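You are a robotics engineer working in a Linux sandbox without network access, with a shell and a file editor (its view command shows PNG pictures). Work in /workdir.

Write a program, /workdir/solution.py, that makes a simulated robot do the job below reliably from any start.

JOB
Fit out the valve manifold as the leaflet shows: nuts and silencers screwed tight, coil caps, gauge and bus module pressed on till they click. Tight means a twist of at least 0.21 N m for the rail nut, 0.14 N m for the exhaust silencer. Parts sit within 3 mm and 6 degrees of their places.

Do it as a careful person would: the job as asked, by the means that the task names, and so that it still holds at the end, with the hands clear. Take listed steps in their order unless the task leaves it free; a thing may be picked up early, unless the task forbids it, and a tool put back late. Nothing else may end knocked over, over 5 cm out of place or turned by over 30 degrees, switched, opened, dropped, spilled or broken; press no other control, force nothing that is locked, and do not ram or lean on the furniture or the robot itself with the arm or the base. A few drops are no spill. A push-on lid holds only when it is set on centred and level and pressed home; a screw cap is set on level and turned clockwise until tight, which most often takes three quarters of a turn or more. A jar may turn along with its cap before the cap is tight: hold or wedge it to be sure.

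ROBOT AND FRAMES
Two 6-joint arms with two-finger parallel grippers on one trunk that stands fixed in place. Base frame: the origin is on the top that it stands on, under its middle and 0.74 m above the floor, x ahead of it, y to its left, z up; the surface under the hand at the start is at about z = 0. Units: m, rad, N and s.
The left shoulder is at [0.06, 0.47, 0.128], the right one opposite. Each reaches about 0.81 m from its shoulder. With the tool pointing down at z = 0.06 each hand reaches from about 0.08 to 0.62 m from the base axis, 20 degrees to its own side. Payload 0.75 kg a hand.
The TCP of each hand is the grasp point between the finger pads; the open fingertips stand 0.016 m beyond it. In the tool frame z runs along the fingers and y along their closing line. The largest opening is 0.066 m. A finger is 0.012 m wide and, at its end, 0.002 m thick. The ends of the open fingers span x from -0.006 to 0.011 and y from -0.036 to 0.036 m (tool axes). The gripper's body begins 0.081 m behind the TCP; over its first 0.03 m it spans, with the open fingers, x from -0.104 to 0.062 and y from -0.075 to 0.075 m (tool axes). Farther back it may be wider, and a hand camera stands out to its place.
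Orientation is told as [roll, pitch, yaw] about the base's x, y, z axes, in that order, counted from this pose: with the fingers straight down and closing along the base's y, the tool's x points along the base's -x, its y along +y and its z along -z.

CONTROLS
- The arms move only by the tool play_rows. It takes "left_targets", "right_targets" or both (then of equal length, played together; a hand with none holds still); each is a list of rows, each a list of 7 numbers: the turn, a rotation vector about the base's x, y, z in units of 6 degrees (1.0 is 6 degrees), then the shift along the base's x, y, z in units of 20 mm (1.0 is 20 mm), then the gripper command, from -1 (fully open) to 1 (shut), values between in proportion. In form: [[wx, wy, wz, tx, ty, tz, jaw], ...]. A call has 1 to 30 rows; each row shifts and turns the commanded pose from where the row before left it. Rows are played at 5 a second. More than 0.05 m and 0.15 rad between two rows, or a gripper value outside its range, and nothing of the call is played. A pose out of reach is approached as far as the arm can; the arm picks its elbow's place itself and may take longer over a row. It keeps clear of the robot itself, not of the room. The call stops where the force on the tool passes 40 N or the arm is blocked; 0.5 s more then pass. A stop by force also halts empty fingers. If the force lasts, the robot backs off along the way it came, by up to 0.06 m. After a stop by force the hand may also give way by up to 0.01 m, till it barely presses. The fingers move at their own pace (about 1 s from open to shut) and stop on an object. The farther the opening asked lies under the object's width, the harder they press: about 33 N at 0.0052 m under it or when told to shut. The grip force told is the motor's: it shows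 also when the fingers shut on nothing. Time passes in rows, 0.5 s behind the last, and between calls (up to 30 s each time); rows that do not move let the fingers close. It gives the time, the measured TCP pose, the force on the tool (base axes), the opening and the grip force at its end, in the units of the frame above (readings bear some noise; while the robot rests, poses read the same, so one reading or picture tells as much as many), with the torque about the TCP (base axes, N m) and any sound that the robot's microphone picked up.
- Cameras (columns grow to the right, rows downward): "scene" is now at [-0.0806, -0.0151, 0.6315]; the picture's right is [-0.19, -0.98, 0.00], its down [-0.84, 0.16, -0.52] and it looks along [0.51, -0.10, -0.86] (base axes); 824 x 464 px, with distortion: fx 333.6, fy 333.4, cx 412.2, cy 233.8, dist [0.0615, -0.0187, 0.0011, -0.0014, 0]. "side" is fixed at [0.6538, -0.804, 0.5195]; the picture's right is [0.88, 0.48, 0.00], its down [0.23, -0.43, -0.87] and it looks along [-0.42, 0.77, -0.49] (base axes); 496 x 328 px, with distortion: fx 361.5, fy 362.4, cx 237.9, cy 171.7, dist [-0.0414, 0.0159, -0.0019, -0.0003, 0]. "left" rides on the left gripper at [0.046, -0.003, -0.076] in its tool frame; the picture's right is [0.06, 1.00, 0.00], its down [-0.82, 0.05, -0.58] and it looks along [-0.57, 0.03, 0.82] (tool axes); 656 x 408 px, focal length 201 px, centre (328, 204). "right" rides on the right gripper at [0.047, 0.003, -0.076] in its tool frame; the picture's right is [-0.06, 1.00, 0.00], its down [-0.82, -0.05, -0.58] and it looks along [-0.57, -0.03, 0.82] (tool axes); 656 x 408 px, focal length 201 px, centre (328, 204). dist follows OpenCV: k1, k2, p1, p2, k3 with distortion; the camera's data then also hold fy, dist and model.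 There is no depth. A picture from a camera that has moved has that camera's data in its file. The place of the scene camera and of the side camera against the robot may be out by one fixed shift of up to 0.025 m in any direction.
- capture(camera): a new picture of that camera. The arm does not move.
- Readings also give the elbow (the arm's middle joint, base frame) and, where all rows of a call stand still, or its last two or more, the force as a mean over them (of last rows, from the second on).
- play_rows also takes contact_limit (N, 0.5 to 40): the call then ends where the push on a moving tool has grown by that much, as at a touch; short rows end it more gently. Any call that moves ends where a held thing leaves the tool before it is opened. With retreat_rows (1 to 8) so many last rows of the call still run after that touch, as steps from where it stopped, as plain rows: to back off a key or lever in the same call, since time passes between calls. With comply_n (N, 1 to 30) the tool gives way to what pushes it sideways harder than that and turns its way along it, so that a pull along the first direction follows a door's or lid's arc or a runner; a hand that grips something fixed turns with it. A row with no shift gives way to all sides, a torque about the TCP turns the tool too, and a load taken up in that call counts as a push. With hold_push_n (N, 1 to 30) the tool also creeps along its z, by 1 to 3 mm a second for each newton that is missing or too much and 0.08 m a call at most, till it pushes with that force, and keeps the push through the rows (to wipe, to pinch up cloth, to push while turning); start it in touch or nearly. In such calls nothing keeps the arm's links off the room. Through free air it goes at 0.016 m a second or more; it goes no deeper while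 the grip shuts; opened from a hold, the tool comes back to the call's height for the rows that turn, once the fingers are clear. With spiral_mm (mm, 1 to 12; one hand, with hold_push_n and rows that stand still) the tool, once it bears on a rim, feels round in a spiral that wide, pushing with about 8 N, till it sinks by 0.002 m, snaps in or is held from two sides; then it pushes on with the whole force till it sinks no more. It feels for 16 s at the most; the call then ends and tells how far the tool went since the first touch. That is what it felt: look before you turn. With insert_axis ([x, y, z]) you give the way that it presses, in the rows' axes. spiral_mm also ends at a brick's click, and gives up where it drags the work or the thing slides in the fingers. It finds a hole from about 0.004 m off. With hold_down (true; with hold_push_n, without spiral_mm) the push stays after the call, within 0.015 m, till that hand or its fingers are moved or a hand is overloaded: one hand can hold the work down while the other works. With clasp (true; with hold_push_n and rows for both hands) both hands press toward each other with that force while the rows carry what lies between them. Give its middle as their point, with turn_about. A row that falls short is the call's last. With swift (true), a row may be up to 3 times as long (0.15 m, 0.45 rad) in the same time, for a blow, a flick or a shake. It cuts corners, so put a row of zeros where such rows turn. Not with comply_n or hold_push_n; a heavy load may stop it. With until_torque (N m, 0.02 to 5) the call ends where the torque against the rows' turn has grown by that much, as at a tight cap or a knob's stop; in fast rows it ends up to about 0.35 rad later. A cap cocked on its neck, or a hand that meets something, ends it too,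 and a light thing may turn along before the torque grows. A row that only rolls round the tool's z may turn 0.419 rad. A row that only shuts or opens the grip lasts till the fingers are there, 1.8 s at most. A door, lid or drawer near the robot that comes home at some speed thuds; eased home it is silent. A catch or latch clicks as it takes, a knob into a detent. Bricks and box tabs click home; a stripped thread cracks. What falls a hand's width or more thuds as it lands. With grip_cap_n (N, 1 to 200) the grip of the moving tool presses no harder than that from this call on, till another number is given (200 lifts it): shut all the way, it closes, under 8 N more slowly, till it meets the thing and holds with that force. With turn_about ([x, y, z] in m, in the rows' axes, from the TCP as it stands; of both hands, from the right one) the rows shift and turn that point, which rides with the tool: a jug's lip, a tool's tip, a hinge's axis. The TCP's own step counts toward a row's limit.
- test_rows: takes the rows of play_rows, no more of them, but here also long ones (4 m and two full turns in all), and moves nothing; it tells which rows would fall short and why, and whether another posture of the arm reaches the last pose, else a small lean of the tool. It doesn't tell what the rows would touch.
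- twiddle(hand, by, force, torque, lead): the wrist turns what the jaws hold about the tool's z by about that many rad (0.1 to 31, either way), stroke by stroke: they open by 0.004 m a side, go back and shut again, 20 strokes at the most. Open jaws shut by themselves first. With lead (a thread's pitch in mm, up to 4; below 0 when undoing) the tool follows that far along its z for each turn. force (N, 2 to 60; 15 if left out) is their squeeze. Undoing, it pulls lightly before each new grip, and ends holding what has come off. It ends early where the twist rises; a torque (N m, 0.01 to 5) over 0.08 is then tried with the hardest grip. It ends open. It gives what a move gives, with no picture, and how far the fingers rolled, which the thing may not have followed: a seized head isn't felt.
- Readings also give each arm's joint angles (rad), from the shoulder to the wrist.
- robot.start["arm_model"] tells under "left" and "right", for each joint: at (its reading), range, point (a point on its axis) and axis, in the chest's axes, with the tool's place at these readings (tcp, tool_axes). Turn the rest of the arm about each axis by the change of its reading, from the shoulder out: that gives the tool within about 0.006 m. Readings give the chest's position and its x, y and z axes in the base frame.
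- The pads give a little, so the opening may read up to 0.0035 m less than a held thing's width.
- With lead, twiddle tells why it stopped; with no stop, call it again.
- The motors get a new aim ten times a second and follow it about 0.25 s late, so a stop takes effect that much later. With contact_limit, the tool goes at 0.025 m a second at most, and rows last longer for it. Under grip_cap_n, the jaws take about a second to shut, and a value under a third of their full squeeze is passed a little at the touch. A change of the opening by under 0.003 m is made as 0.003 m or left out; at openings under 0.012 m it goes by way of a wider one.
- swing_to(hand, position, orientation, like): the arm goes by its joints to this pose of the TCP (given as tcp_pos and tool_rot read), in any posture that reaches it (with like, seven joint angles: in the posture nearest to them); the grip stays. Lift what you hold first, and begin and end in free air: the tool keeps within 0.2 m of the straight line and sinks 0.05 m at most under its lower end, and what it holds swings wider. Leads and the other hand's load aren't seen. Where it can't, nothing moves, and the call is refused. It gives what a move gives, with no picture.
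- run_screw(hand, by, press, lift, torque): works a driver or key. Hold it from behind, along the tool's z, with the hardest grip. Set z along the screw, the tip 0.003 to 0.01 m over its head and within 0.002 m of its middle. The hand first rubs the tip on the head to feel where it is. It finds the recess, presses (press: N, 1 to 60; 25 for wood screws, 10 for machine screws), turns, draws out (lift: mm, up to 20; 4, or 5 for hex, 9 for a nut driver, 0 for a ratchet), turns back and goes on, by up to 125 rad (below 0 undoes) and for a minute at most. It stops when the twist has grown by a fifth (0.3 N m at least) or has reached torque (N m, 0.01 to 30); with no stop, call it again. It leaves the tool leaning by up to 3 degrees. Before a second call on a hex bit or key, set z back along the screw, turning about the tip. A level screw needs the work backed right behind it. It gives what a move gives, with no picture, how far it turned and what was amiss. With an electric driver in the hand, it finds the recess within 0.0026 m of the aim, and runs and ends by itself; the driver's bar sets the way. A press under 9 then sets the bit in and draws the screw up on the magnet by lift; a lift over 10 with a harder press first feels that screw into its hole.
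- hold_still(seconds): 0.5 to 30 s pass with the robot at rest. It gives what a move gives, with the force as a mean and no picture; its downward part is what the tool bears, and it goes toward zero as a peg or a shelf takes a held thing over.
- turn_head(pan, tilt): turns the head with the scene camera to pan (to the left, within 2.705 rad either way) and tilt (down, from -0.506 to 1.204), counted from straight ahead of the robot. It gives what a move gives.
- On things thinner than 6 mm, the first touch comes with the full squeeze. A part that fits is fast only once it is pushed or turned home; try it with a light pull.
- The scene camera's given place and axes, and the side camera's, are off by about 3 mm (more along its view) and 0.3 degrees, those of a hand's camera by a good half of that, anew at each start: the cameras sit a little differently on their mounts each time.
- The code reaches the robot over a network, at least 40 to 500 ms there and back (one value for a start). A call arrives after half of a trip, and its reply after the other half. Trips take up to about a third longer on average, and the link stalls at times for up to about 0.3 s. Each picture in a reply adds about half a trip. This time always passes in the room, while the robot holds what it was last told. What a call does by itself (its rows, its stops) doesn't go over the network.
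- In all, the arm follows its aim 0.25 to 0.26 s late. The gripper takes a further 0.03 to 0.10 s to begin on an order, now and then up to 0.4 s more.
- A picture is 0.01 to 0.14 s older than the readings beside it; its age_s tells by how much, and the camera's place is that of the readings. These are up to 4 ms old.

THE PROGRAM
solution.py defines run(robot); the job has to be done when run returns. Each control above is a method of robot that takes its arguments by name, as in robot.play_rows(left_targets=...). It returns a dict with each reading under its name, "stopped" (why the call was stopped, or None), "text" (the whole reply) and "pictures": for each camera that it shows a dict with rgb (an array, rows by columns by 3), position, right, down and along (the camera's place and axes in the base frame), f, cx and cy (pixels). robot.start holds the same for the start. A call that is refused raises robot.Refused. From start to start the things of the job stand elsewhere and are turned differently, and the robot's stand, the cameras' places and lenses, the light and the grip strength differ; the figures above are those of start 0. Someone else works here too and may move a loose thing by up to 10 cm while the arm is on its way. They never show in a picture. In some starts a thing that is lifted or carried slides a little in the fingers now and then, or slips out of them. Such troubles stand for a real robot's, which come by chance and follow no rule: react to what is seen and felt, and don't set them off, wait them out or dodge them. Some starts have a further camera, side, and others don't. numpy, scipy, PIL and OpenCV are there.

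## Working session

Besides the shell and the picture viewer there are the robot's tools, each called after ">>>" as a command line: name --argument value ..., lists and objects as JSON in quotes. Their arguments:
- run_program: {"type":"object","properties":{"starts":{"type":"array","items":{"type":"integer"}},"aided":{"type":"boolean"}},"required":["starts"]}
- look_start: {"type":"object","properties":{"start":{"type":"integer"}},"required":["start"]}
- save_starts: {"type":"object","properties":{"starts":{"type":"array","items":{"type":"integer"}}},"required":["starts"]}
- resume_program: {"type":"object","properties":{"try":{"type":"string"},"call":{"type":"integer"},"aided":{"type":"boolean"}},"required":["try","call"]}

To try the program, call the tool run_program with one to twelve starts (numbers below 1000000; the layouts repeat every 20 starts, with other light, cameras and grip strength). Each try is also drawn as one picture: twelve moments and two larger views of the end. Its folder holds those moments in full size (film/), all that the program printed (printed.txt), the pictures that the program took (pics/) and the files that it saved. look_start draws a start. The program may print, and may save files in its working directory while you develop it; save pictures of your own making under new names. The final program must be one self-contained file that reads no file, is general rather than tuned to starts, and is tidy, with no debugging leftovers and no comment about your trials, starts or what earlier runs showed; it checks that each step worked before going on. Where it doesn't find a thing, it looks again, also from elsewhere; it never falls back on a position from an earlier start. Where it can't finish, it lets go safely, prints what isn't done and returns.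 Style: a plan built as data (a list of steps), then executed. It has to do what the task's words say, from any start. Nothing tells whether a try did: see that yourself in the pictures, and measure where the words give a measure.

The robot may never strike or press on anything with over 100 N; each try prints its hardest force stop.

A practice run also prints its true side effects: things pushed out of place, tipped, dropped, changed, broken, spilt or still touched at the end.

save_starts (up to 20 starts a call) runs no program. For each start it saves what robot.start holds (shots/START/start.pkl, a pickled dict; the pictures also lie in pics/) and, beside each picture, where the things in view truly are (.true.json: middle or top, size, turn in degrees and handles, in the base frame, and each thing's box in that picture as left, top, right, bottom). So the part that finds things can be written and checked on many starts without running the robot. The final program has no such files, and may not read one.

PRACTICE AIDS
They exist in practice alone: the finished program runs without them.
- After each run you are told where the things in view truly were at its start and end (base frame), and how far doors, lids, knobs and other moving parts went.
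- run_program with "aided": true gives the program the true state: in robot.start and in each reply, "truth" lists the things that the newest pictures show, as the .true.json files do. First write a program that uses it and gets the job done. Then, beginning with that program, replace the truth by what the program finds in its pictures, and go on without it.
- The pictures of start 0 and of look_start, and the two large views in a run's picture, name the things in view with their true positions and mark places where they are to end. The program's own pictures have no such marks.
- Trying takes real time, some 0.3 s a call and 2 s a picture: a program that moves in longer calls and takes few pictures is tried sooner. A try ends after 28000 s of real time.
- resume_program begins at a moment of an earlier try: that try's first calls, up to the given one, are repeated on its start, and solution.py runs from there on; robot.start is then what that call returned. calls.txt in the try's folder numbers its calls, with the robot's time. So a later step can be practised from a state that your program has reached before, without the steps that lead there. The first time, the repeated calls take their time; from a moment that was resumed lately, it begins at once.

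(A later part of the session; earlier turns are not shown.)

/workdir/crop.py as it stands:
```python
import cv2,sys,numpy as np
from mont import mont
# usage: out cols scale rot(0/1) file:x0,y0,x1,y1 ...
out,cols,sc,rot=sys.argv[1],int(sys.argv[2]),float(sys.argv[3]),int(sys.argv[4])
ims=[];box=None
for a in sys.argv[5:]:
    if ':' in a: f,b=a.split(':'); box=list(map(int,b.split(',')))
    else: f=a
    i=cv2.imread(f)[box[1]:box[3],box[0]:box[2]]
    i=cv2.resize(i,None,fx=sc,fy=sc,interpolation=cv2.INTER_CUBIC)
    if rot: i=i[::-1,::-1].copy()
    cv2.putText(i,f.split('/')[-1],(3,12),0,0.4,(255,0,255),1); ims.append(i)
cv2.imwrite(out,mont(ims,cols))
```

```bash
cd /workdir && cat src/g_bench.py; cat dev/trace.py
```

```text
# ----------------------------------------------------------------------------------- the bench

@dataclass(eq=False)
class Part:
    kind: Kind
    pose: np.ndarray
    seen_from: float = 1.0
    fitted: bool = False
    moves: int = 0
    turned: float = 0.0
    missed_from: tuple = ()

    @property
    def middle(self):
        return apply(self.pose, self.kind.shape.middle)


@dataclass(eq=False)
class Seat:
    """A place for a part, as a pose in the manifold's frame.

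    Coming down, the part meets it at the height entry. It then sinks to the height rest, and the
    remainder of the way it has to be pressed or screwed. A round part with a dial has to be
    turned so that the dial reads from the front.
    """
    name: str
    kind: Kind
    place: np.ndarray
    entry: float = 0.0
    rest: float = 0.0
    dial: bool = False


def misfit(kind, T, goal):
    """How far a part at T is from a goal pose: aside, above and turned."""
    local, (*aside, above) = inverse(goal) @ T, T[:3, 3] - goal[:3, 3]
    turn = wrap(heading(local), 2 * np.pi / kind.folds) * (kind.folds != ROUND)
    return norm(aside), above, np.hypot(lean(local), turn)


class Bench:
    """What is known of the things on the table, kept up to date from the pictures."""

    CLOSE = 0.24
    SURE, LIKELY = 0.8, 0.55

    def __init__(self, arms, manifold, leaflet):
        self.arms = arms
        self.calibration = Calibration(arms, manifold)
        self.leaflet = inverse(manifold) @ leaflet
        self.parts = []
        self.ruled_out = []
        self.upset = {GAUGE}

    @property
    def manifold(self):
        return self.calibration.manifold

    def lying(self):
        return [part for part in self.parts if all(part is not arm.load for arm in self.arms)]

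    def loose(self, kind=None):
        return [part for part in self.lying() if not part.fitted and kind in (None, part.kind)]

    def placed(self, but=None):
        """Everything that stands on the table, as (shape, pose) pairs."""
        return ([(MANIFOLD, self.manifold), (RACK, self.manifold),
                 (LEAFLET, self.manifold @ self.leaflet), (TRUNK, np.eye(4))]
                + [(part.kind.shape, part.pose) for part in self.lying() if part is not but])

    def obstacles(self, but=None):
        return self.placed(but) + [(WALLS, self.manifold)]

    def goal(self, seat):
        return self.manifold @ seat.place

    def sits(self, seat, T):
        """Whether a part at T rests in a seat."""
        aside, above, turned = misfit(seat.kind, T, self.goal(seat))
        slack = 3 * MM + seat.kind.shape.radius / 50
        return aside < slack and above < seat.rest + 2.7 * MM and turned < 7 * DEG

    def forget(self, part):
        self.parts.remove(part)
        self.ruled_out.append(part)

    def locate(self, picture, part, freedom=leeway(3, 3)):
        """Corrects the pose of a part that may be tilted; tells whether it is there."""
        others = picture.behind_or_before(part.kind.shape, part.pose, self.placed(but=part))
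        score, T = refine(picture, part.kind.shape, part.pose, others, freedom)
        log('  locate', part.kind.name, '%.2f' % score, off(T, part.pose), truth_near(part.kind.name, T[:3, 3]))  # DEV
        if score > 0.5:
            part.pose = T
        return score > 0.5

    def look(self, arm, touching=False):
        """A picture from a hand, which also tells where the hand is and how it holds its load."""
        picture = arm.picture(self.placed())
        if arm.load:
            picture.riders.append((arm.load.kind.shape, inverse(arm.mount) @ arm.hold))
        self.find_hand(arm, picture)
        if arm.load:
            picture.riders.pop()
            self.find_load(arm, picture, touching)
        keep(picture, self, arm)  # DEV
        return picture

    def find_hand(self, arm, picture):
        """Improves the calibration if the picture shows enough of the manifold."""
        if norm(arm.tool[:2, 3] - self.manifold[:2, 3]) > 0.27:
            return
        freedom, pivot = self.calibration.freedom(arm), arm.tool[:3, 3]
        spread = norm(freedom[:3], 2) + norm(freedom[3:], 2) / 0.2
        if spread > 2 * DEG:
            turn_to_fit(picture, self.placed()[:1], min(1.2 * spread, 14 * DEG))
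        sightings = [Sighting(*pair, trust=pair[0] is MANIFOLD) for pair in self.placed()]
        match(picture, sightings, freedom, pivot, spans=(9, 5) if spread > 2 * DEG else (5,))
        pivot = (picture.pose @ inverse(arm.nominal_mount))[:3, 3]
        doubt = match(picture, sightings, leeway(2, 6), pivot, spans=(3, 2))
        tw = twist_between(arm.tool, picture.pose @ inverse(arm.mount))  # DEV
        log('  hand sup %.2f ext %.0f' % (sightings[0].support, sightings[0].extent), 'innov', tw[:3] / DEG, tw[3:] / MM, 'sd', np.sqrt(np.diag(doubt))[3:] / MM * 10)  # DEV
        if sightings[0].support > 0.8 and sightings[0].extent > 150:
            before = self.manifold
            arm.bloom += 0.3 * (picture.bloom - arm.bloom)
            self.calibration.add(arm, picture.pose, doubt)
            for part in self.parts:
                part.pose = self.manifold @ inverse(before) @ part.pose
        picture.pose, picture.bloom = arm.tool @ arm.mount, arm.bloom

    def find_load(self, arm, picture, touching):
        """Finds how the part sits in the fingers, where it may have slid or swung.

        A part that is touching its seat shows badly, so then only a clear change counts.
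        """
        shape, tool = arm.load.kind.shape, arm.tool
        sliding = np.kron(np.eye(2), tool[:3, :3]) @ leeway((1, 3, 1), (1.5, 0.5, 1.2))
        others = picture.behind_or_before(shape, tool @ arm.hold, self.placed())

        def fit(T, freedom=sliding):
            sighting = Sighting(shape, T, freedom, trust=0.3)
            match(picture, [sighting] + [Sighting(*other, trust=0) for other in others])
            return sighting

        def swung(angle):
            slid = [tool @ nudge(np.r_[0, angle, 0, x * MM, 0, z * MM], UP * 0.01) @ arm.hold
                    for x in range(-8, 9, 4) for z in range(-8, 9, 4)]
            return max(slid, key=lambda T: best_turn(picture, [(shape, T)] + others, NO_TURN, 6)[0])

        def merit(sighting):
            moved = norm(apply(sighting.pose - tool @ arm.hold, shape.points), axis=1).mean()
            bonus = 1 + (sighting is expected) * (0.6 if touching else 0.1)
            return bonus * sighting.support ** 2 / (1 + (moved / 0.016) ** 2)

        best = expected = fit(tool @ arm.hold, None if touching else sliding)
        if expected.support < 0.85:
            rivals = [tool @ arm.hold] + [swung(angle * DEG) for angle in range(-36, 37, 12)]
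            best = max(expected, *(fit(fit(T).pose) for T in rivals), key=merit)
        tw = twist_between(arm.hold, inverse(tool) @ best.pose)  # DEV
        log('  load sup %.2f>%.2f ext %.0f' % (expected.support, best.support, best.extent), 'change', tw[:3] / DEG, tw[3:] / MM)  # DEV
        if best.support > 0.55:
            arm.hold = inverse(tool) @ best.pose

    def overview(self, data):
        """A picture from a fixed camera, with the camera's place corrected by the manifold."""
        picture = Picture(data, placed=self.placed())
        turn_to_fit(picture, self.placed()[:1], 2.5 * DEG)
        middle = self.manifold[:3, 3]
        pixel, picture.pose = picture.pixels(middle), camera_pose(data)
        picture.pose[:3, 3] += middle - picture.on_level(pixel, middle[2])[0]
        bodies = [pair for arm in self.arms for pair in arm.body()]
        sightings = [Sighting(*pair, trust=pair[0] is MANIFOLD) for pair in self.placed() + bodies]
        match(picture, sightings, leeway(0.3, 10), spans=(4, 2))
        picture.riders = picture.in_view(bodies)
        keep(picture, self, None)  # DEV
        return picture

    def survey(self, picture, within=2.0):
        """Checks the loose parts that a picture shows from near enough, and seeks missing ones."""
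        eye = picture.pose[:3, 3]
        for part in sorted(self.loose(), key=lambda part: norm(part.middle - eye)):
            if norm(part.middle - eye) < within:
                self.check(picture, part)
        for kind in KINDS:
            if self.missing(kind):
                self.seek(picture, kind, within)

    def missing(self, kind):
        return max(kind.count - sum(part.kind is kind for part in self.parts), 0)

    def check(self, picture, part):
        """Corrects the pose of a loose part, or forgets the part if it isn't there.

        The rail shows too faintly on the manifold for one picture to rule it out.
        """
        shape, distance = part.kind.shape, norm(part.middle - picture.pose[:3, 3])
        others = picture.behind_or_before(shape, part.pose, self.placed(but=part), 0.06)
        if exposure(picture, shape, part.pose, others) < 0.6:
            return
        if part.kind is RAIL and part.middle[2] > DECK * MM:
            self.locate(picture, part, leeway(1, 2))
            part.seen_from = min(part.seen_from, distance)
            return
        score, T = best_fit(picture, shape, [part.pose], others, 0.012)
        crowded = clearance(shape, T, others) < 6 * MM
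        if crowded and self.may_be_propped(picture, part.kind, part.pose):
            score, T = max((score, T), free_fit(picture, shape, T, others), key=lambda fit: fit[0])
        if self.credit(part.kind, score, T) < (self.SURE if distance < self.CLOSE else self.LIKELY):
            spot = pose(rot_z(heading(part.pose)), [*part.middle[:2], self.manifold[2, 3]])
            score, T = self.recognise(picture, part.kind, spot, others, (score, T))
        if part.kind is RAIL and distance < self.CLOSE:
            score, T = lengthwise(picture, T, others, 100)
        log('  check', part.kind.name, '%.2f d=%.2f' % (score, distance), T[:3, 3] / MM, 'moved', (T[:3, 3] - part.pose[:3, 3]) / MM, 'lean %.0f' % (lean(T) / DEG))  # DEV
        if score > self.LIKELY:
            if distance < max(self.CLOSE, part.seen_from):
                part.pose, part.seen_from = T, distance
        elif distance < self.CLOSE or score < 0.35:
            self.forget(part)

    def credit(self, kind, score, T):
        """A fit's score, less what speaks against a part having fallen over."""
        return score - (lean(T) > 20 * DEG) * (0.06 if kind in self.upset else 0.2)

    def may_be_propped(self, picture, kind, T):
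        """Whether a part near T may lie on or against something, and the picture can tell."""
        return kind in self.upset and norm(T[:3, 3] - picture.pose[:3, 3]) < 1.4 * self.CLOSE

    def recognise(self, picture, kind, spot, others, *fits):
        """The most credible fit of a kind of part at a spot, counting in some known fits."""
        upright = identify(picture, kind, spot, others, fallen=False)
        fits = [upright, *fits]
        close = norm(spot[:3, 3] - picture.pose[:3, 3]) < self.CLOSE
        if kind in self.upset or close and upright[0] < self.SURE:
            fits.append(identify(picture, kind, spot, others, fallen=True))
        if self.may_be_propped(picture, kind, spot) and max(score for score, _ in fits) < 0.88:
            fits.append(identify_propped(picture, kind, spot, others))
        return max(fits, key=lambda fit: self.credit(kind, *fit))

    def seek(self, picture, kind, within):
        """Adds the likeliest parts of a kind that a picture shows."""
        eye, placed, fits = picture.pose[:3, 3], self.placed(), []
        for spot in patches(picture, kind, self.manifold, placed):
            distance = norm(spot[:3, 3] - eye)
            taken = [T[:3, 3] for score, T in fits if score > 0.65]
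            if distance > self.CLOSE:
                taken += [part.middle for part in self.ruled_out if part.kind is kind]
            fresh = all(norm(spot[:2, 3] - point[:2]) > kind.shape.radius for point in taken)
            if fresh and distance < within:
                score, T = self.recognise(picture, kind, spot, placed)
                if score > self.LIKELY and exposure(picture, kind.shape, T, placed, 0.2) > 0.7:
                    fits.append((score, T))
            if sum(score > self.SURE for score, _ in fits) >= self.missing(kind):
                break
        for score, T in sorted(fits, key=lambda fit: -fit[0]):
            part = Part(kind, T, norm(T[:3, 3] - eye))
            if self.missing(kind) and gap_to(part.middle[None], self.placed()) > 4 * MM:
                self.parts.append(part)
                log('  found', kind.name, '%.2f' % score, T[:3, 3] / MM, 'lean %.0f' % (lean(T) / DEG))  # DEV
import pickle,time,os,traceback
np.set_printoptions(precision=1,suppress=True,linewidth=200)
_LOG=open('log.txt','w'); _N=[0]; _T={}
def log(*a): print(*a,file=_LOG,flush=True)
_STD=('_tcp_pos','_tool_rot','_contact_force','_ft_torque','_opening','_finger_force','_joint angles','_elbow','chest','head pan','clock','joints allow','_mean force','stops so far')
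_BIN=open('moves.pkl','wb')
def trace(arm):
    r=arm.reply; extra=[l for l in r['text'].splitlines() if not any(k in l.split(':')[0] for k in _STD)]
    opts=dict(_T['call']);rows=opts.pop(arm.name+'_targets',[])
    pickle.dump(dict(arm=arm.name,rows=rows,opts=opts,reply={k:v for k,v in r.items() if k not in('truth','pictures')},aim=arm.aim,drag=arm.drag.copy(),reading=arm.reading,load=arm.load and arm.load.kind.name,by=[f.name for f in traceback.extract_stack()[-7:-3]]),_BIN);_BIN.flush()
    log('%.1f'%r['clock'],arm.name[0],'n%d'%len(rows),*[f'{k}={v}' for k,v in opts.items()],arm.tool[:3,3]*1e3,'F',arm.force.round(),'Mz %.2f'%r[arm.name+'_ft_torque'][2],'op %.1f/%.0f'%(arm.opening*1e3,r[arm.name+'_finger_force']),*extra)
def keep(pic,bench,arm):
    _N[0]+=1; os.makedirs('k',exist_ok=True)
    names={id(k.shape):k.name for k in KINDS}|{id(s):'L%d'%i for i,s in enumerate(LINKS)}|{id(s):'F%d'%i for i,s in FINGERS.items()}
    d=dict(data=pic.data,pose=pic.pose,riders=[(names[id(s)],T) for s,T in pic.riders],manifold=bench.manifold,leaflet=bench.leaflet,parts=[(p.kind.name,p.pose,p.fitted,p.seen_from) for p in bench.lying()],truth=_T.get('truth'))
    if arm: d|=dict(tool=arm.tool,opening=arm.opening,load=arm.load and arm.load.kind.name,hold=arm.hold,arm=arm.name)
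    pickle.dump(d,open('k/%03d.pkl'%_N[0],'wb')); log('  pic',_N[0],'cpu %.0f'%time.process_time()); return _N[0]
class Spy:
    def __init__(s,r): s.r=r
    def __getattr__(s,k): return getattr(s.r,k)
    def play_rows(s,**k): _T['call']=k; return s.r.play_rows(**k)
    def swing_to(s,**k):
        _T['call']={}
        try: return s.r.swing_to(**k)
        except s.r.Refused as e: log('REFUSED',e); raise
    def capture(s,**k):
        o=s.r.capture(**k); _T['truth']=o.get('truth'); ('heard' in o['text']) and log('CAPTURE',o['text']); return o
def truth_near(name,p):
    c=[t for t in _T.get('truth') or [] if t['name']==name]
    if not c: return None
    t=min(c,key=lambda t:norm(np.array(t['centre'])-p)); return t['centre'],t['yaw'],t['tilt'],t.get('foot_top_z')
def off(T,G):
    tw=twist_between(G,T); return 'r%s t%s'%(G[:3,:3].T@tw[:3]/DEG,G[:3,:3].T@tw[3:]/MM)
```

```bash
cd /workdir && P=runs/037_start285/pics; python crop.py v/a.png 3 0.8 0 $P/808_right.png:0,0,656,408 $P/816_right.png $P/868_right.png $P/897_right.png $P/980_right.png $P/1002_right.png $P/1007_right.png $P/1014_right.png $P/1016_right.png; cat src/d_vision.py | sed -n 1,400p | grep -n "def \|class " ; cat src/f_search.py | grep -n "def \|class "
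```

```text
5:def sample(image, uv):
14:def camera_pose(data):
22:class Picture:
30:    def __init__(self, data, camera=None, riders=(), placed=(), bloom=BLOOM):
47:    def table_colour(self, placed):
57:    def project(self, points):
67:    def pixels(self, points):
70:    def rays(self, uv):
77:    def on_level(self, uv, height):
82:    def holds(self, uv, margin=3):
85:    def unlikeness(self, tones, colour):
91:    def likeness(self, tones, colour):
96:    def shares(self):
103:    def cover(self, placed, colours=PALETTE, margin=2):
115:    def behind_or_before(self, shape, T, placed, slack=0.03):
117:        def cone(shape, T, slack=0.0):
126:    def in_view(self, placed):
133:class Outline:
149:def outline(picture, placed, tracked, gap=1.3, most=2000):
180:def edge_candidates(picture, line, span, count=3):
205:def leeway(degrees, millimetres):
212:class Sighting:
227:def match(picture, sightings, camera_freedom=None, pivot=None, spans=(7, 3, 2)):
246:    def place():
253:    def linearise(line):
296:def best_turn(picture, placed, turns, gap):
323:def turns_about(ray, step, count, rolls=(0,)):
330:def turn_to_fit(picture, placed, reach):
338:def scan(picture, shape, poses, others, reach, step):
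10:def lookalikes(colour):
19:def find_manifold(picture):
31:def find_leaflet(picture, manifold):
41:def exposure(picture, shape, T, others, size=1.0):
50:def shades_on_top(picture, shape, T, places):
56:def ringed(picture, T):
65:def by_needle(picture, T):
80:def blemish(picture, shape, T, others):
97:def buried(shape, T, others):
104:def refine(picture, shape, T, others, freedom):
122:def spun(T, shape, angle):
127:def best_fit(picture, shape, poses, others, reach):
139:def lengthwise(picture, T, others, reach):
147:def clearance(shape, T, others):
151:def free_fit(picture, shape, T, others):
170:def patches(picture, kind, manifold, placed):
210:def identify(picture, kind, spot, others, fallen):
226:def identify_propped(picture, kind, spot, others):
247:def find_rail_on(manifold, pictures, others):
254:    def merit(T, reach=0.0, step=1.5 * MM):
257:    def climb(T):
```

View /workdir/v/a.png

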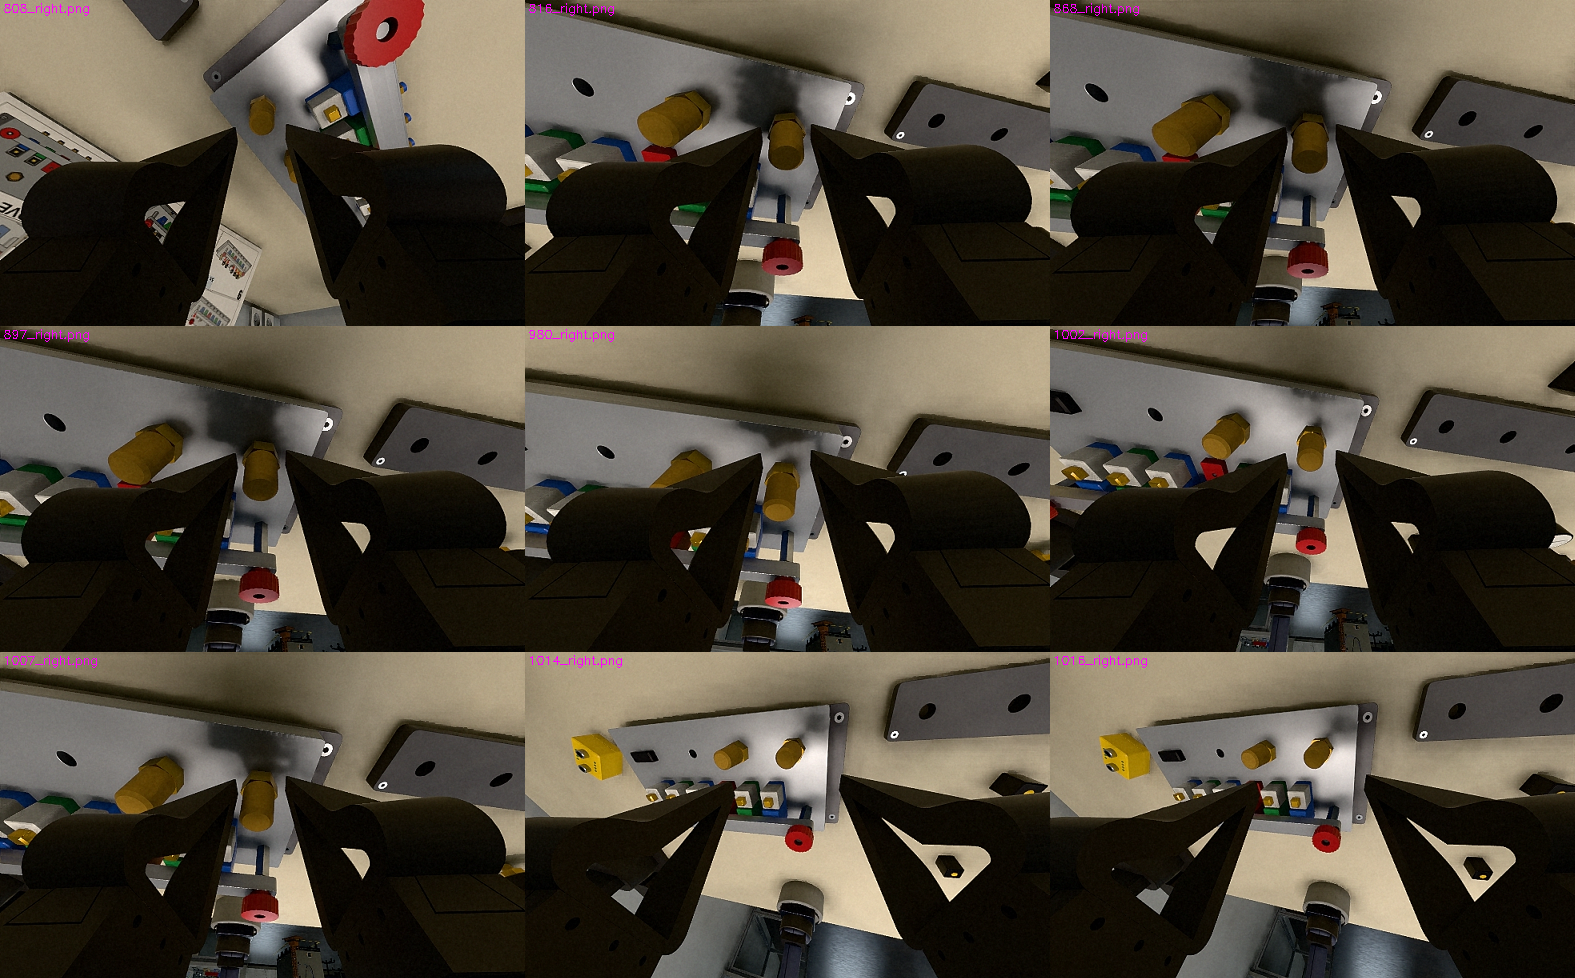

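```bash
cd /workdir && cat src/d_vision.py; sed -n 38,168p src/f_search.py; grep -n -i -A8 "silencer" src/c_shapes.py | head -60
```

```text
# ------------------------------------------------------------------------------------ pictures

def sample(image, uv):
    """The image's values at the places uv, an array of any shape that ends in (column, row)."""
    flat = np.nan_to_num(uv.reshape(-1, 2)).clip(-9, 9999).astype("f4")
    grid = np.resize(flat, (len(flat) // 256 + 1, 256, 2))
    values = cv2.remap(image, grid, None, cv2.INTER_LINEAR, borderMode=cv2.BORDER_REPLICATE)
    values = values.reshape(-1, *image.shape[2:])[:len(flat)]
    return values.reshape(*uv.shape[:-1], *image.shape[2:])


def camera_pose(data):
    axes = np.array([data["right"], data["down"], data["along"]]).T
    return pose(rot(rotvec(axes)), data["position"])


BLOOM = 0.35


class Picture:
    """One picture with its camera. A hand's camera also knows its fingers, which hide things.

    bloom is by how many pixels white spreads into black.
    """

    LOOKS = np.array(list(PALETTE.values()), "f4").reshape(-1, 2, 2, 3).transpose(1, 2, 3, 0)

    def __init__(self, data, camera=None, riders=(), placed=(), bloom=BLOOM):
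        self.bloom = bloom
        self.rgb = np.asarray(data["rgb"], "f4")
        self.size = np.array(self.rgb.shape[1::-1])
        self.focal = np.array([data["f"], data.get("fy", data["f"])])
        self.centre = np.array([data["cx"], data["cy"]]) - 0.5
        self.dist = np.array(data.get("dist", np.zeros(5)), float)
        self.pose = camera_pose(data) if camera is None else camera
        self.data = data  # DEV
        self.riders = list(riders)
        self.table = self.table_colour(placed)  # DEV
        self.smooth = cv2.GaussianBlur(self.rgb / self.table_colour(placed), (0, 0), 0.6)
        red, green, blue = cv2.split(np.log(self.smooth + 0.08))
        red, blue = red - green, blue - green
        damping = 1 / np.sqrt(1 + 2 * (red * red + blue * blue))
        self.tones = cv2.merge([red * damping, blue * damping, np.log(self.smooth.mean(2) + 0.08)])

    def table_colour(self, placed):
        """The colour of the bare table where it is well lit."""
        uv = np.mgrid[2:self.size[0]:6, 2:self.size[1]:6].reshape(2, -1).T
        pixels = sample(cv2.blur(self.rgb, (5, 5)), uv) + 1
        pale = (pixels.max(1) < 2.2 * pixels.min(1)) & (pixels[:, 1] > 60)
        near = pale & (np.abs(self.on_level(uv, 0)[:, :2] - [0.3, 0]) < [0.32, 0.54]).all(1)
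        bare = near & ~self.cover(placed, margin=12)[uv[:, 1], uv[:, 0]]
        pixels = pixels[next((mask for mask in (bare, near, pale) if mask.sum() > 80), ...)]
        return np.median(pixels[pixels[:, 1] >= np.median(pixels[:, 1])], axis=0)

    def project(self, points):
        """Pixels of points in the camera's frame."""
        xy = points[..., :2] / np.maximum(points[..., 2:], 1e-3)
        if self.dist.any():
            k1, k2, p1, p2, k3 = self.dist
            r2 = np.minimum((xy ** 2).sum(-1, keepdims=True), 3.5)
            radial = 1 + r2 * (k1 + r2 * (k2 + r2 * k3)) + 2 * (xy @ [[p2], [p1]])
            xy = xy * radial + r2 * [p2, p1]
        return xy * self.focal + self.centre

    def pixels(self, points):
        return self.project(apply(inverse(self.pose), points))

    def rays(self, uv):
        """Unit rays, in the camera's frame, through pixels."""
        xy = (np.reshape(uv, (-1, 2)) - self.centre) / self.focal
        if self.dist.any() and len(xy):
            xy = cv2.undistortPoints(xy[:, None], np.eye(3), self.dist)[:, 0]
        return unit(np.c_[xy, np.ones(len(xy))])

    def on_level(self, uv, height):
        """The points at a height that the pixels show."""
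        rays, eye = self.rays(uv) @ self.pose[:3, :3].T, self.pose[:3, 3]
        return eye + rays * ((height - eye[2]) / np.minimum(rays[:, 2:], -1e-3))

    def holds(self, uv, margin=3):
        return ((uv >= margin) & (uv < self.size - margin)).all(-1)

    def unlikeness(self, tones, colour):
        """How far tones, given as three arrays, are from the nearer of a colour's two looks."""
        usual, other = (sum(np.square((t - m[colour]) / s[colour]) for t, m, s in zip(tones, *look))
                        for look in self.LOOKS)
        return np.minimum(usual, other + 2)

    def likeness(self, tones, colour):
        """How well tones go with a colour, from 0 to 1."""
        return 1 / (1 + (self.unlikeness(np.moveaxis(tones, -1, 0), colour) / 12) ** 2)

    @cached_property
    def shares(self):
        """For each colour a map of how likely each pixel is to show it."""
        tones = cv2.split(self.tones)
        maps = np.array([1 / np.square(np.square(1 + self.unlikeness(tones, colour) / 8))
                         for colour in COLOUR.values()])
        return np.minimum(1.3 * maps / np.maximum(maps.max(0), 0.025), 1).astype("f2")

    def cover(self, placed, colours=PALETTE, margin=2):
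        """A mask of the pixels in which the placed shapes, seen from above, show the colours."""
        mask = np.zeros(self.size[::-1], "u1")
        wanted = [COLOUR[name] for name in colours]
        solids = [(apply(T, solid.corners), solid.colour in wanted)
                  for shape, T in self.in_view(placed) for solid in shape.solids]
        for corners, shown in sorted(solids, key=lambda solid: max(solid[0] @ self.pose[2, :3])):
            if corners[:, 2].max() > 0.02:
                uv = np.rint(self.project(corners)).clip(-30000, 30000).astype("i4")
                cv2.fillConvexPoly(mask, cv2.convexHull(uv), int(shown))
        return cv2.dilate(mask, np.ones((2 * margin + 1,) * 2, "u1")) > 0

    def behind_or_before(self, shape, T, placed, slack=0.03):
        """Those placed shapes that may overlap a shape in the picture."""
        def cone(shape, T, slack=0.0):
            ray = apply(T, shape.middle) - self.pose[:3, 3]
            sine = (shape.radius + slack) / norm(ray)
            return unit(ray), np.arcsin(sine) if sine < 1 else np.pi

        axis, width = cone(shape, T, slack)
        return [other for other in placed for ray, spread in [cone(*other)]
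                if np.arccos(np.clip(axis @ ray, -1, 1)) < width + spread]

    def in_view(self, placed):
        """The (shape, pose) pairs in the camera's frame, followed by what rides with it."""
        to_camera = inverse(self.pose)
        return [(shape, to_camera @ T) for shape, T in placed] + self.riders


@dataclass
class Outline:
    """The visible edge points of some placed shapes.

    sides holds the colours due on either side of each, beyond tells which side is off the
    shape, and scale is the number of pixels to a millimetre.
    """
    owner: np.ndarray
    local: np.ndarray
    uv: np.ndarray
    normal: np.ndarray
    weight: np.ndarray
    sides: np.ndarray
    beyond: np.ndarray
    scale: np.ndarray


def outline(picture, placed, tracked, gap=1.3, most=2000):
    """The outline of those placed shapes whose indices are in tracked."""
    placed = picture.in_view(placed)
    owner, local, points, ends = [], [], [], []
    for k in tracked:
        shape, T = placed[k]
        edges = shape.edges[shape.edges_facing(inverse(T)[:3, 3])]
        owner.append(np.full(len(edges), k))
        local.append(edges[:, 0])
        points.append(apply(T, edges[:, 0]))
        ends.append(apply(T, edges[:, 0] + edges[:, 1]))
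    owner, local, points, ends = map(np.concatenate, (owner, local, points, ends))
    uv = picture.project(points)
    along = picture.project(ends) - uv
    keep = np.flatnonzero(picture.holds(uv) & (points[:, 2] > 0.02))
    keep = keep[::len(keep) // most + 1]
    owner, local, points, uv, along = (a[keep] for a in (owner, local, points, uv, along))
    normal = unit(along[:, ::-1] * [1, -1])
    probes = np.concatenate([uv, uv - gap * normal, uv + gap * normal])
    ranges, colour, face, hit = (a.reshape(3, len(uv), *a.shape[1:])
                                 for a in cast(placed, np.zeros(3), picture.rays(probes)))
    keep = ranges[0] > norm(points, axis=1) - 0.7 * MM
    keep &= (hit[1] == owner) | (hit[2] == owner)
    alike = colour[1] == colour[2]
    keep &= ~alike | (((face[1] * face[2]).sum(1) < 0.5) & (colour[1] != COLOUR["black"]))
    weight = np.minimum(norm(along, axis=1) / 3, 1.2) * np.where(alike, 0.4, 1.0)
    columns = (owner, local, uv, normal, weight, colour[1:].T, (hit[1:] != owner).T,
               picture.focal[0] * MM / points[:, 2])
    return Outline(*(column[keep] for column in columns))


def edge_candidates(picture, line, span, count=3):
    """The best edges across each outline point: their offsets, merits and steps in brightness."""
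    steps = np.arange(-span - 3, span + 3.01, 0.5)
    places = line.uv[:, None] + steps[:, None] * line.normal[:, None]
    aside = line.normal[:, None, ::-1] * [0.9, -0.9]
    profile = sum(sample(picture.smooth, places + k * aside) for k in (-1, 0, 1)) / 3
    change = profile[:, 3:] + profile[:, 2:-1] - profile[:, 1:-2] - profile[:, :-3]
    strength = norm(change, axis=2)
    tones = sample(picture.tones, places)
    likeness = [picture.likeness(tones, line.sides[:, k, None]) for k in (0, 1)]
    before, after = (np.maximum(likeness[k], 0.35 * line.beyond[:, k, None] * (1 - likeness[1 - k]))
                     for k in (0, 1))
    left, middle, right = strength[:, 3:-5], strength[:, 4:-4], strength[:, 5:-3]
    agreement = (np.maximum(before[:, :-11], before[:, 2:-9])
                 * np.maximum(after[:, 9:-2], after[:, 11:]))
    shade = profile.mean(2) + 0.03
    merit = middle ** 2 / (middle ** 2 + (0.045 + 0.1 * shade[:, 5:-6]) ** 2) * agreement
    merit *= (middle > left) & (middle >= right)
    vertex = 0.25 * (right - left) / np.maximum(2 * middle - left - right, 1e-6)
    offsets = steps[5:-6] + 0.25 + vertex.clip(-0.25, 0.25)
    contrast = (shade[:, 10:-1] - shade[:, 1:-10]) / (shade[:, 10:-1] + shade[:, 1:-10])
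    best = np.argsort(-merit, axis=1)[:, :count]
    return [np.take_along_axis(a, best, 1) for a in (offsets, merit, contrast)]


def leeway(degrees, millimetres):
    """A freedom to turn about and shift along x, y and z by so much."""
    spreads = np.r_[np.broadcast_to(degrees, 3) * DEG, np.broadcast_to(millimetres, 3) * MM]
    return np.diag(spreads)[:, spreads > 0]


@dataclass
class Sighting:
    """A shape to match to a picture.

    freedom is a 6 x n matrix whose columns are the twists, about the shape's middle, by which
    its pose is in doubt; None means that it stays as it is. support and extent come out of the
    match: the share of its outline that was found, and how much outline was due.
    """
    shape: Shape
    pose: np.ndarray
    freedom: np.ndarray = None
    trust: float = 1.0
    support: float = 0.0
    extent: float = 0.0


def match(picture, sightings, camera_freedom=None, pivot=None, spans=(7, 3, 2)):
    """Moves the camera and the sightings so that their outlines fall on the picture's edges.

    The camera's freedom is about pivot. Gives the covariance that is left of its twist.
    """
    camera_freedom = np.zeros((6, 0)) if camera_freedom is None else camera_freedom
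    pivot = picture.pose[:3, 3].copy() if pivot is None else pivot
    freedoms = [camera_freedom] + [np.zeros((6, 0)) if s.freedom is None else s.freedom
                                   for s in sightings]
    stops = np.cumsum([0] + [f.shape[1] for f in freedoms])
    slots = [slice(a, b) for a, b in zip(stops, stops[1:])]
    camera, starts = picture.pose.copy(), [s.pose.copy() for s in sightings]
    middles = [apply(s.pose, s.shape.middle) for s in sightings]
    tracked = [k for k, s in enumerate(sightings) if s.trust > 0]
    trust = np.array([s.trust for s in sightings])
    bloom, bloom_freedom = picture.bloom, 0.2 * (camera_freedom.size > 0)
    state = np.zeros(stops[-1] + 1)
    information = np.eye(len(state))

    def place():
        motion = nudge(camera_freedom @ state[slots[0]], pivot)
        picture.pose, picture.bloom = motion @ camera, bloom + bloom_freedom * state[-1]
        for s, start, middle, freedom, slot in zip(sightings, starts, middles, freedoms[1:],
                                                   slots[1:]):
            s.pose = nudge(freedom @ state[slot], middle) @ start if freedom.size else start

    def linearise(line):
        """How far each point now lies along its search line, and the slopes of that."""
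        points = np.zeros_like(line.local)
        for k in tracked:
            points[line.owner == k] = apply(sightings[k].pose, line.local[line.owner == k])
        seen = apply(inverse(picture.pose), points)
        across = line.normal * picture.focal / seen[:, 2:]
        pull = np.c_[across, -(across * seen[:, :2]).sum(1) / seen[:, 2]] @ picture.pose[:3, :3].T
        slopes = np.zeros((len(points), len(state)))
        for k in tracked:
            rows = line.owner == k
            for sign, centre, index in ((1, middles[k], k + 1), (-1, pivot, 0)):
                if freedoms[index].size:
                    lever = np.c_[np.cross(points[rows] - centre, pull[rows]), pull[rows]]
                    slopes[rows, slots[index]] = sign * lever @ freedoms[index]
        return ((picture.project(seen) - line.uv) * line.normal).sum(1), slopes

    for span in spans:
        line = outline(picture, [(s.shape, s.pose) for s in sightings], tracked)
        if len(line.uv) < 3:
            found = np.zeros(len(line.uv))
            break
        offsets, merit, contrast = edge_candidates(picture, line, span)
        slack = np.hypot(1.0, 0.45 * line.scale)[:, None]
        for width in np.geomspace(span / 2, 0.55, 6 if span > 3 else 3):
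            moved, slopes = linearise(line)
            gaps = offsets - moved[:, None] + picture.bloom * contrast
            shares = merit * np.exp(-0.5 * (gaps / width) ** 2)
            found = np.minimum(2.5 * (merit * (np.abs(gaps) < slack)).max(1), 1)
            total = shares.sum(1) + 1e-9
            slopes[:, -1] = -bloom_freedom * (shares * contrast).sum(1) / total
            weight = line.weight * trust[line.owner] * total / (total + 0.15) / width ** 2
            information = slopes.T @ (slopes * weight[:, None]) + np.eye(len(state))
            wanted = (shares * gaps).sum(1) / total
            state += np.linalg.solve(information, slopes.T @ (weight * wanted) - state)
            place()
    for k in tracked:
        weight = line.weight * (line.owner == k) * (line.sides[:, 0] != line.sides[:, 1])
        sightings[k].extent = weight.sum()
        sightings[k].support = weight @ found / max(weight.sum(), 1e-9)
    return camera_freedom @ np.linalg.inv(information)[slots[0], slots[0]] @ camera_freedom.T


def best_turn(picture, placed, turns, gap):
    """Which of some turns of the camera best lays the first shape's colours on the picture.

    Looks gap pixels to either side of the outline. Gives the score, from 0 to 1, and the turn.
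    """
    line = outline(picture, placed, [0], gap, most=260)
    keep = line.sides[:, 0] != line.sides[:, 1]
    if keep.sum() < 8:
        return 0.0, np.eye(3)
    score, contrast = line.weight[keep] / line.weight[keep].sum(), 0
    faint = COLOUR["steel"] in placed[0][0].colours
    for side, sign in enumerate((-1, 1)):
        rays = picture.rays(line.uv[keep] + sign * gap * line.normal[keep])
        uv = picture.project(rays.astype("f4") @ turns)
        column, row = np.rint(uv).clip(0, picture.size - 1).astype(int).transpose(2, 0, 1)
        share, other = (picture.shares[line.sides[keep, k], row, column] for k in (side, 1 - side))
        share = np.maximum(share, 0.7 * line.beyond[keep, side] * (1 - other))
        score = score * np.where(picture.holds(uv), share, 0.5)
        if faint:
            contrast = contrast + sign * picture.tones[row, column]
    if faint:
        score = score * np.minimum(norm(contrast, axis=-1) / 0.1, 1)
    score = score.sum(1)
    best = np.argmax(score - 0.1 * norm(turns - np.eye(3), axis=(1, 2)))
    return score[best], turns[best].astype(float)


def turns_about(ray, step, count, rolls=(0,)):
    """A grid of turns that swing a ray aside by up to count steps, and roll about it."""
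    axes = rot_between(UP, unit(ray)) * step
    steps = range(-count, count + 1)
    return np.array([rot(axes @ v) for v in itertools.product(steps, steps, rolls)], "f4")


def turn_to_fit(picture, placed, reach):
    """Turns a camera that may be far off, by up to reach, till the first shape roughly fits."""
    ray = apply(inverse(picture.pose), placed[0][1][:3, 3])
    for step, gap in ((reach / 7, 3.5), (reach / 20, 2.0)):
        _, turn = best_turn(picture, placed, turns_about(ray, step, 7, range(-4, 5, 2)), gap)
        picture.pose = picture.pose @ pose(rot(rotvec(turn)))


def scan(picture, shape, poses, others, reach, step):
    """Slides each of some poses, level, by up to reach; gives (score, pose) pairs, best first."""
    results, turns, aimed = [], None, None
    for T in poses:
        middle = apply(T, shape.middle)
        ray = apply(inverse(picture.pose), middle)
        if aimed is None or norm(ray - aimed) > 0.02:
            turns, aimed = turns_about(ray, step / norm(ray), round(reach / step)), ray
        gap = max(1.3, 0.8 * step * picture.focal[0] / norm(ray))
        score, turn = best_turn(picture, [(shape, T)] + others, turns, gap)
        found = picture.on_level(picture.project(ray @ turn), middle[2])[0]
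        results.append((score, shift(*(found - middle)) @ T))
    return sorted(results, key=lambda result: -result[0])
    return sighting.pose


def exposure(picture, shape, T, others, size=1.0):
    """The share of a shape, shrunk to a size, that lies in the picture with nothing before it."""
    points = shape.middle + size * (shape.edges[::4, 0] - shape.middle)
    points = apply(inverse(picture.pose) @ T, points)
    ranges = cast(picture.in_view(others + [(shape, T)]), np.zeros(3), unit(points))
    free = (ranges[3] == len(others)) | (ranges[0] > norm(points, axis=1) - MM)
    return np.mean(free & picture.holds(picture.project(points)) & (points[:, 2] > 0.02))


def shades_on_top(picture, shape, T, places):
    """The brightness at some places, given as complex numbers in mm, on the flat top of a shape."""
    points = np.stack([places.real, places.imag, 0 * places.real], -1) * MM + shape.high * UP
    return sample(picture.tones, picture.pixels(apply(T, points)))[..., 2]


def ringed(picture, T):
    """How clearly, from 0 to 1, the flat top of a nut at T shows a ring, as its underside would."""
    spokes = np.outer(np.exp(1j * np.arange(0, 360, 10) * DEG), np.linspace(6, 12, 13))
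    shade = shades_on_top(picture, NUT.shape, T, spokes)
    bumps = np.ptp(shade - np.linspace(shade[:, 0], shade[:, -1], shade.shape[1]).T, axis=1)
    eye = apply(inverse(T), picture.pose[:3, 3])
    return np.clip(np.median(bumps) / 0.06 - 1, 0, 1) * (norm(eye) < min(0.26, 1.4 * eye[2]))


def by_needle(picture, T):
    """The pose of a gauge at T with the turn that its needle shows, if that can be seen."""
    angles = np.arange(360) * DEG
    lines = np.linspace(0, 14, 15) + 1j * np.linspace(-1.5, 1.5, 13)[:, None]
    turns = np.exp(1j * angles)[:, None, None]
    left, middle, right = (shades_on_top(picture, GAUGE.shape, T, turns * (lines + aside))
                           for aside in (-2.5j, 0, 2.5j))
    ridge = np.minimum(left, right) - middle
    clearness = (np.sign(ridge) * np.sqrt(np.abs(ridge))).mean(2).max(1)
    eye = apply(inverse(T), picture.pose[:3, 3]) - GAUGE.shape.high * UP
    if clearness.max() < 0.2 or norm(eye) > min(0.3, 6 * eye[2]):
        return T
    return T @ pose(rot_z(angles[clearness.argmax()] - NEEDLE))


def blemish(picture, shape, T, others):
    """The greatest share of one of a shape's colours that isn't there in the picture.

    Only the sockets tell the bus module's top from its other faces, so there a spot counts more.
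    """
    corners, count = picture.pixels(apply(T, shape.corners)), 24
    uv = np.stack(np.meshgrid(*np.linspace(corners.min(0), corners.max(0), count).T), -1)
    _, colour, _, hit = cast(picture.in_view([(shape, T)] + others), np.zeros(3), picture.rays(uv))
    due = ((colour * (hit == 0)).reshape(count, count) * picture.holds(uv)).astype("u1")
    inner = (due > 0) & (cv2.erode(due, None) == cv2.dilate(due, None))
    wrong = picture.likeness(sample(picture.tones, uv), due) < 0.15
    if shape is BUS_MODULE.shape:
        yellow = sample(picture.shares[[COLOUR["yellow"], COLOUR["brass"]]].sum(0, "f4"), uv)
        wrong = np.maximum(wrong, 3 * (due == COLOUR["yellow"]) * (yellow < 0.1))
    return max(np.bincount(due[inner], wrong[inner], 1) / (np.bincount(due[inner], None, 1) + 30))


def buried(shape, T, others):
    """Whether a shape at T would lie deep inside something else."""
    core = apply(T, (shape.edges[::5, 0] + shape.middle) / 2)
    return any(np.mean(other.distance(apply(inverse(place), core)) < 0) > 0.3
               for other, place in others)


def refine(picture, shape, T, others, freedom):
    """Matches one shape to a picture; gives how well it fits, from 0 to 1, and its pose."""
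    sighting = Sighting(shape, T, freedom)
    match(picture, [sighting] + [Sighting(*other, trust=0) for other in others], spans=(4, 2))
    gap = np.hypot(1.5, picture.focal[0] * 1.2 * MM / norm(T[:3, 3] - picture.pose[:3, 3]))
    colours, _ = best_turn(picture, [(shape, sighting.pose)] + others, NO_TURN, gap)
    evidence = sighting.extent / (sighting.extent + 1 + 20 * shape.radius)
    score = np.sqrt(colours * sighting.support) * evidence
    score *= not buried(shape, sighting.pose, others)
    score /= 1 + 2.5 * max(blemish(picture, shape, sighting.pose, others) - 0.02, 0)
    if shape is NUT.shape:
        score -= 0.2 * ringed(picture, sighting.pose)
    return score, by_needle(picture, sighting.pose) if shape is GAUGE.shape else sighting.pose


STANDING, TUMBLED = leeway((0.3, 0.3, 8), (5, 5, 0.4)), leeway((3, 3, 8), (5, 5, 0.8))


def spun(T, shape, angle):
    """A pose turned about the upright through its shape's middle."""
    return nudge(np.r_[UP * angle, 0, 0, 0], apply(T, shape.middle)) @ T


def best_fit(picture, shape, poses, others, reach):
    """The best fit of a shape that lies flat within reach of one of some rough poses."""
    others = picture.behind_or_before(shape, poses[0], others)
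    fine = 2.5 * MM / shape.radius
    fits = []
    for _, rough in scan(picture, shape, poses, others, reach, 3 * MM)[:2]:
        nearby = [spun(rough, shape, k * fine) for k in (0, -1, 1)]
        T = scan(picture, shape, nearby, others, 4.5 * MM, 1.5 * MM)[0][1]
        fits.append(refine(picture, shape, T, others, TUMBLED if lean(T) > 0.1 else STANDING))
    return max(fits, key=lambda fit: fit[0])


def lengthwise(picture, T, others, reach):
    """The best fit of the rail within so many mm along its length, which only its ends tell."""
    freedom = np.kron(np.eye(2), T[:3, :3]) @ leeway((0.3, 0.3, 0.2), (5, 0.3, 0.7))
    fits = [refine(picture, RAIL.shape, T @ shift(x * MM), others, freedom)
            for x in range(-reach, reach + 1, 4)]
    return max(fits, key=lambda fit: fit[0] - 0.3 * norm((fit[1] - T)[:3, 3]))


def clearance(shape, T, others):
    return gap_to(apply(T, shape.points), others, enough=0.02)


def free_fit(picture, shape, T, others):
    """The best fit of a shape near a pose, however it may be tilted or raised.

    With so much freedom a middling fit comes about by chance, so it counts for less.
    """
    for size in np.array([6, 5, 4, 3]) * MM:
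        middle, reach = apply(T, shape.middle), (shape.high - shape.low) / 2
        turns = T[:3, :3].T * size / np.sqrt(reach @ reach - reach ** 2)[:, None]
        twists = np.r_[np.c_[turns, np.zeros((3, 3))],
                       [np.r_[0, 0, 0, 2 * size * unit(middle - picture.pose[:3, 3])]]]
        poses = [T] + [nudge(sign * twist, middle) @ T for twist in twists for sign in (-1, 1)]
        T = scan(picture, shape, poses, others, size, size / 2)[0][1]
    for _ in range(2):
        score, T = refine(picture, shape, T, others, leeway(8, 5))
    sunk = -min(clearance(shape, T, others), apply(T, shape.corners)[:, 2].min())
    score -= 20 * max(abs(sunk) - 3 * MM, 0)
    return score - 0.15 * (score < 0.7), T

176:SILENCER = Kind("exhaust silencer", 2, "brass",
177-                Shape(drum(4.5, (0, 9), "brass", sides=12, tracked=0),
178-                      drum(11.7, (9, 21), "brass", sides=12, tracked=0.3),
179-                      drum(10.6, (21, 45), "brass", top=9.57),
180-                      drum(9.55, (45, 47), "brass", top=8)),
181-                ROUND, [((0, 0, 31), "any", 20.5, 0)], ((0, 92), (0, 180)), 9 * MM)
182-BUS_MODULE = Kind("bus module", 1, "yellow",
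183-                  Shape(block(both(27.35), both(20.5), (0, 33.1), "yellow", cut=1.5),
184-                        *(solid for x in both(14.55) for solid in (
--
201:KINDS = [BUS_MODULE, BLUE_VALVE, GREEN_VALVE, PLATE, NUT, SILENCER, CAP, RAIL, GAUGE]
```

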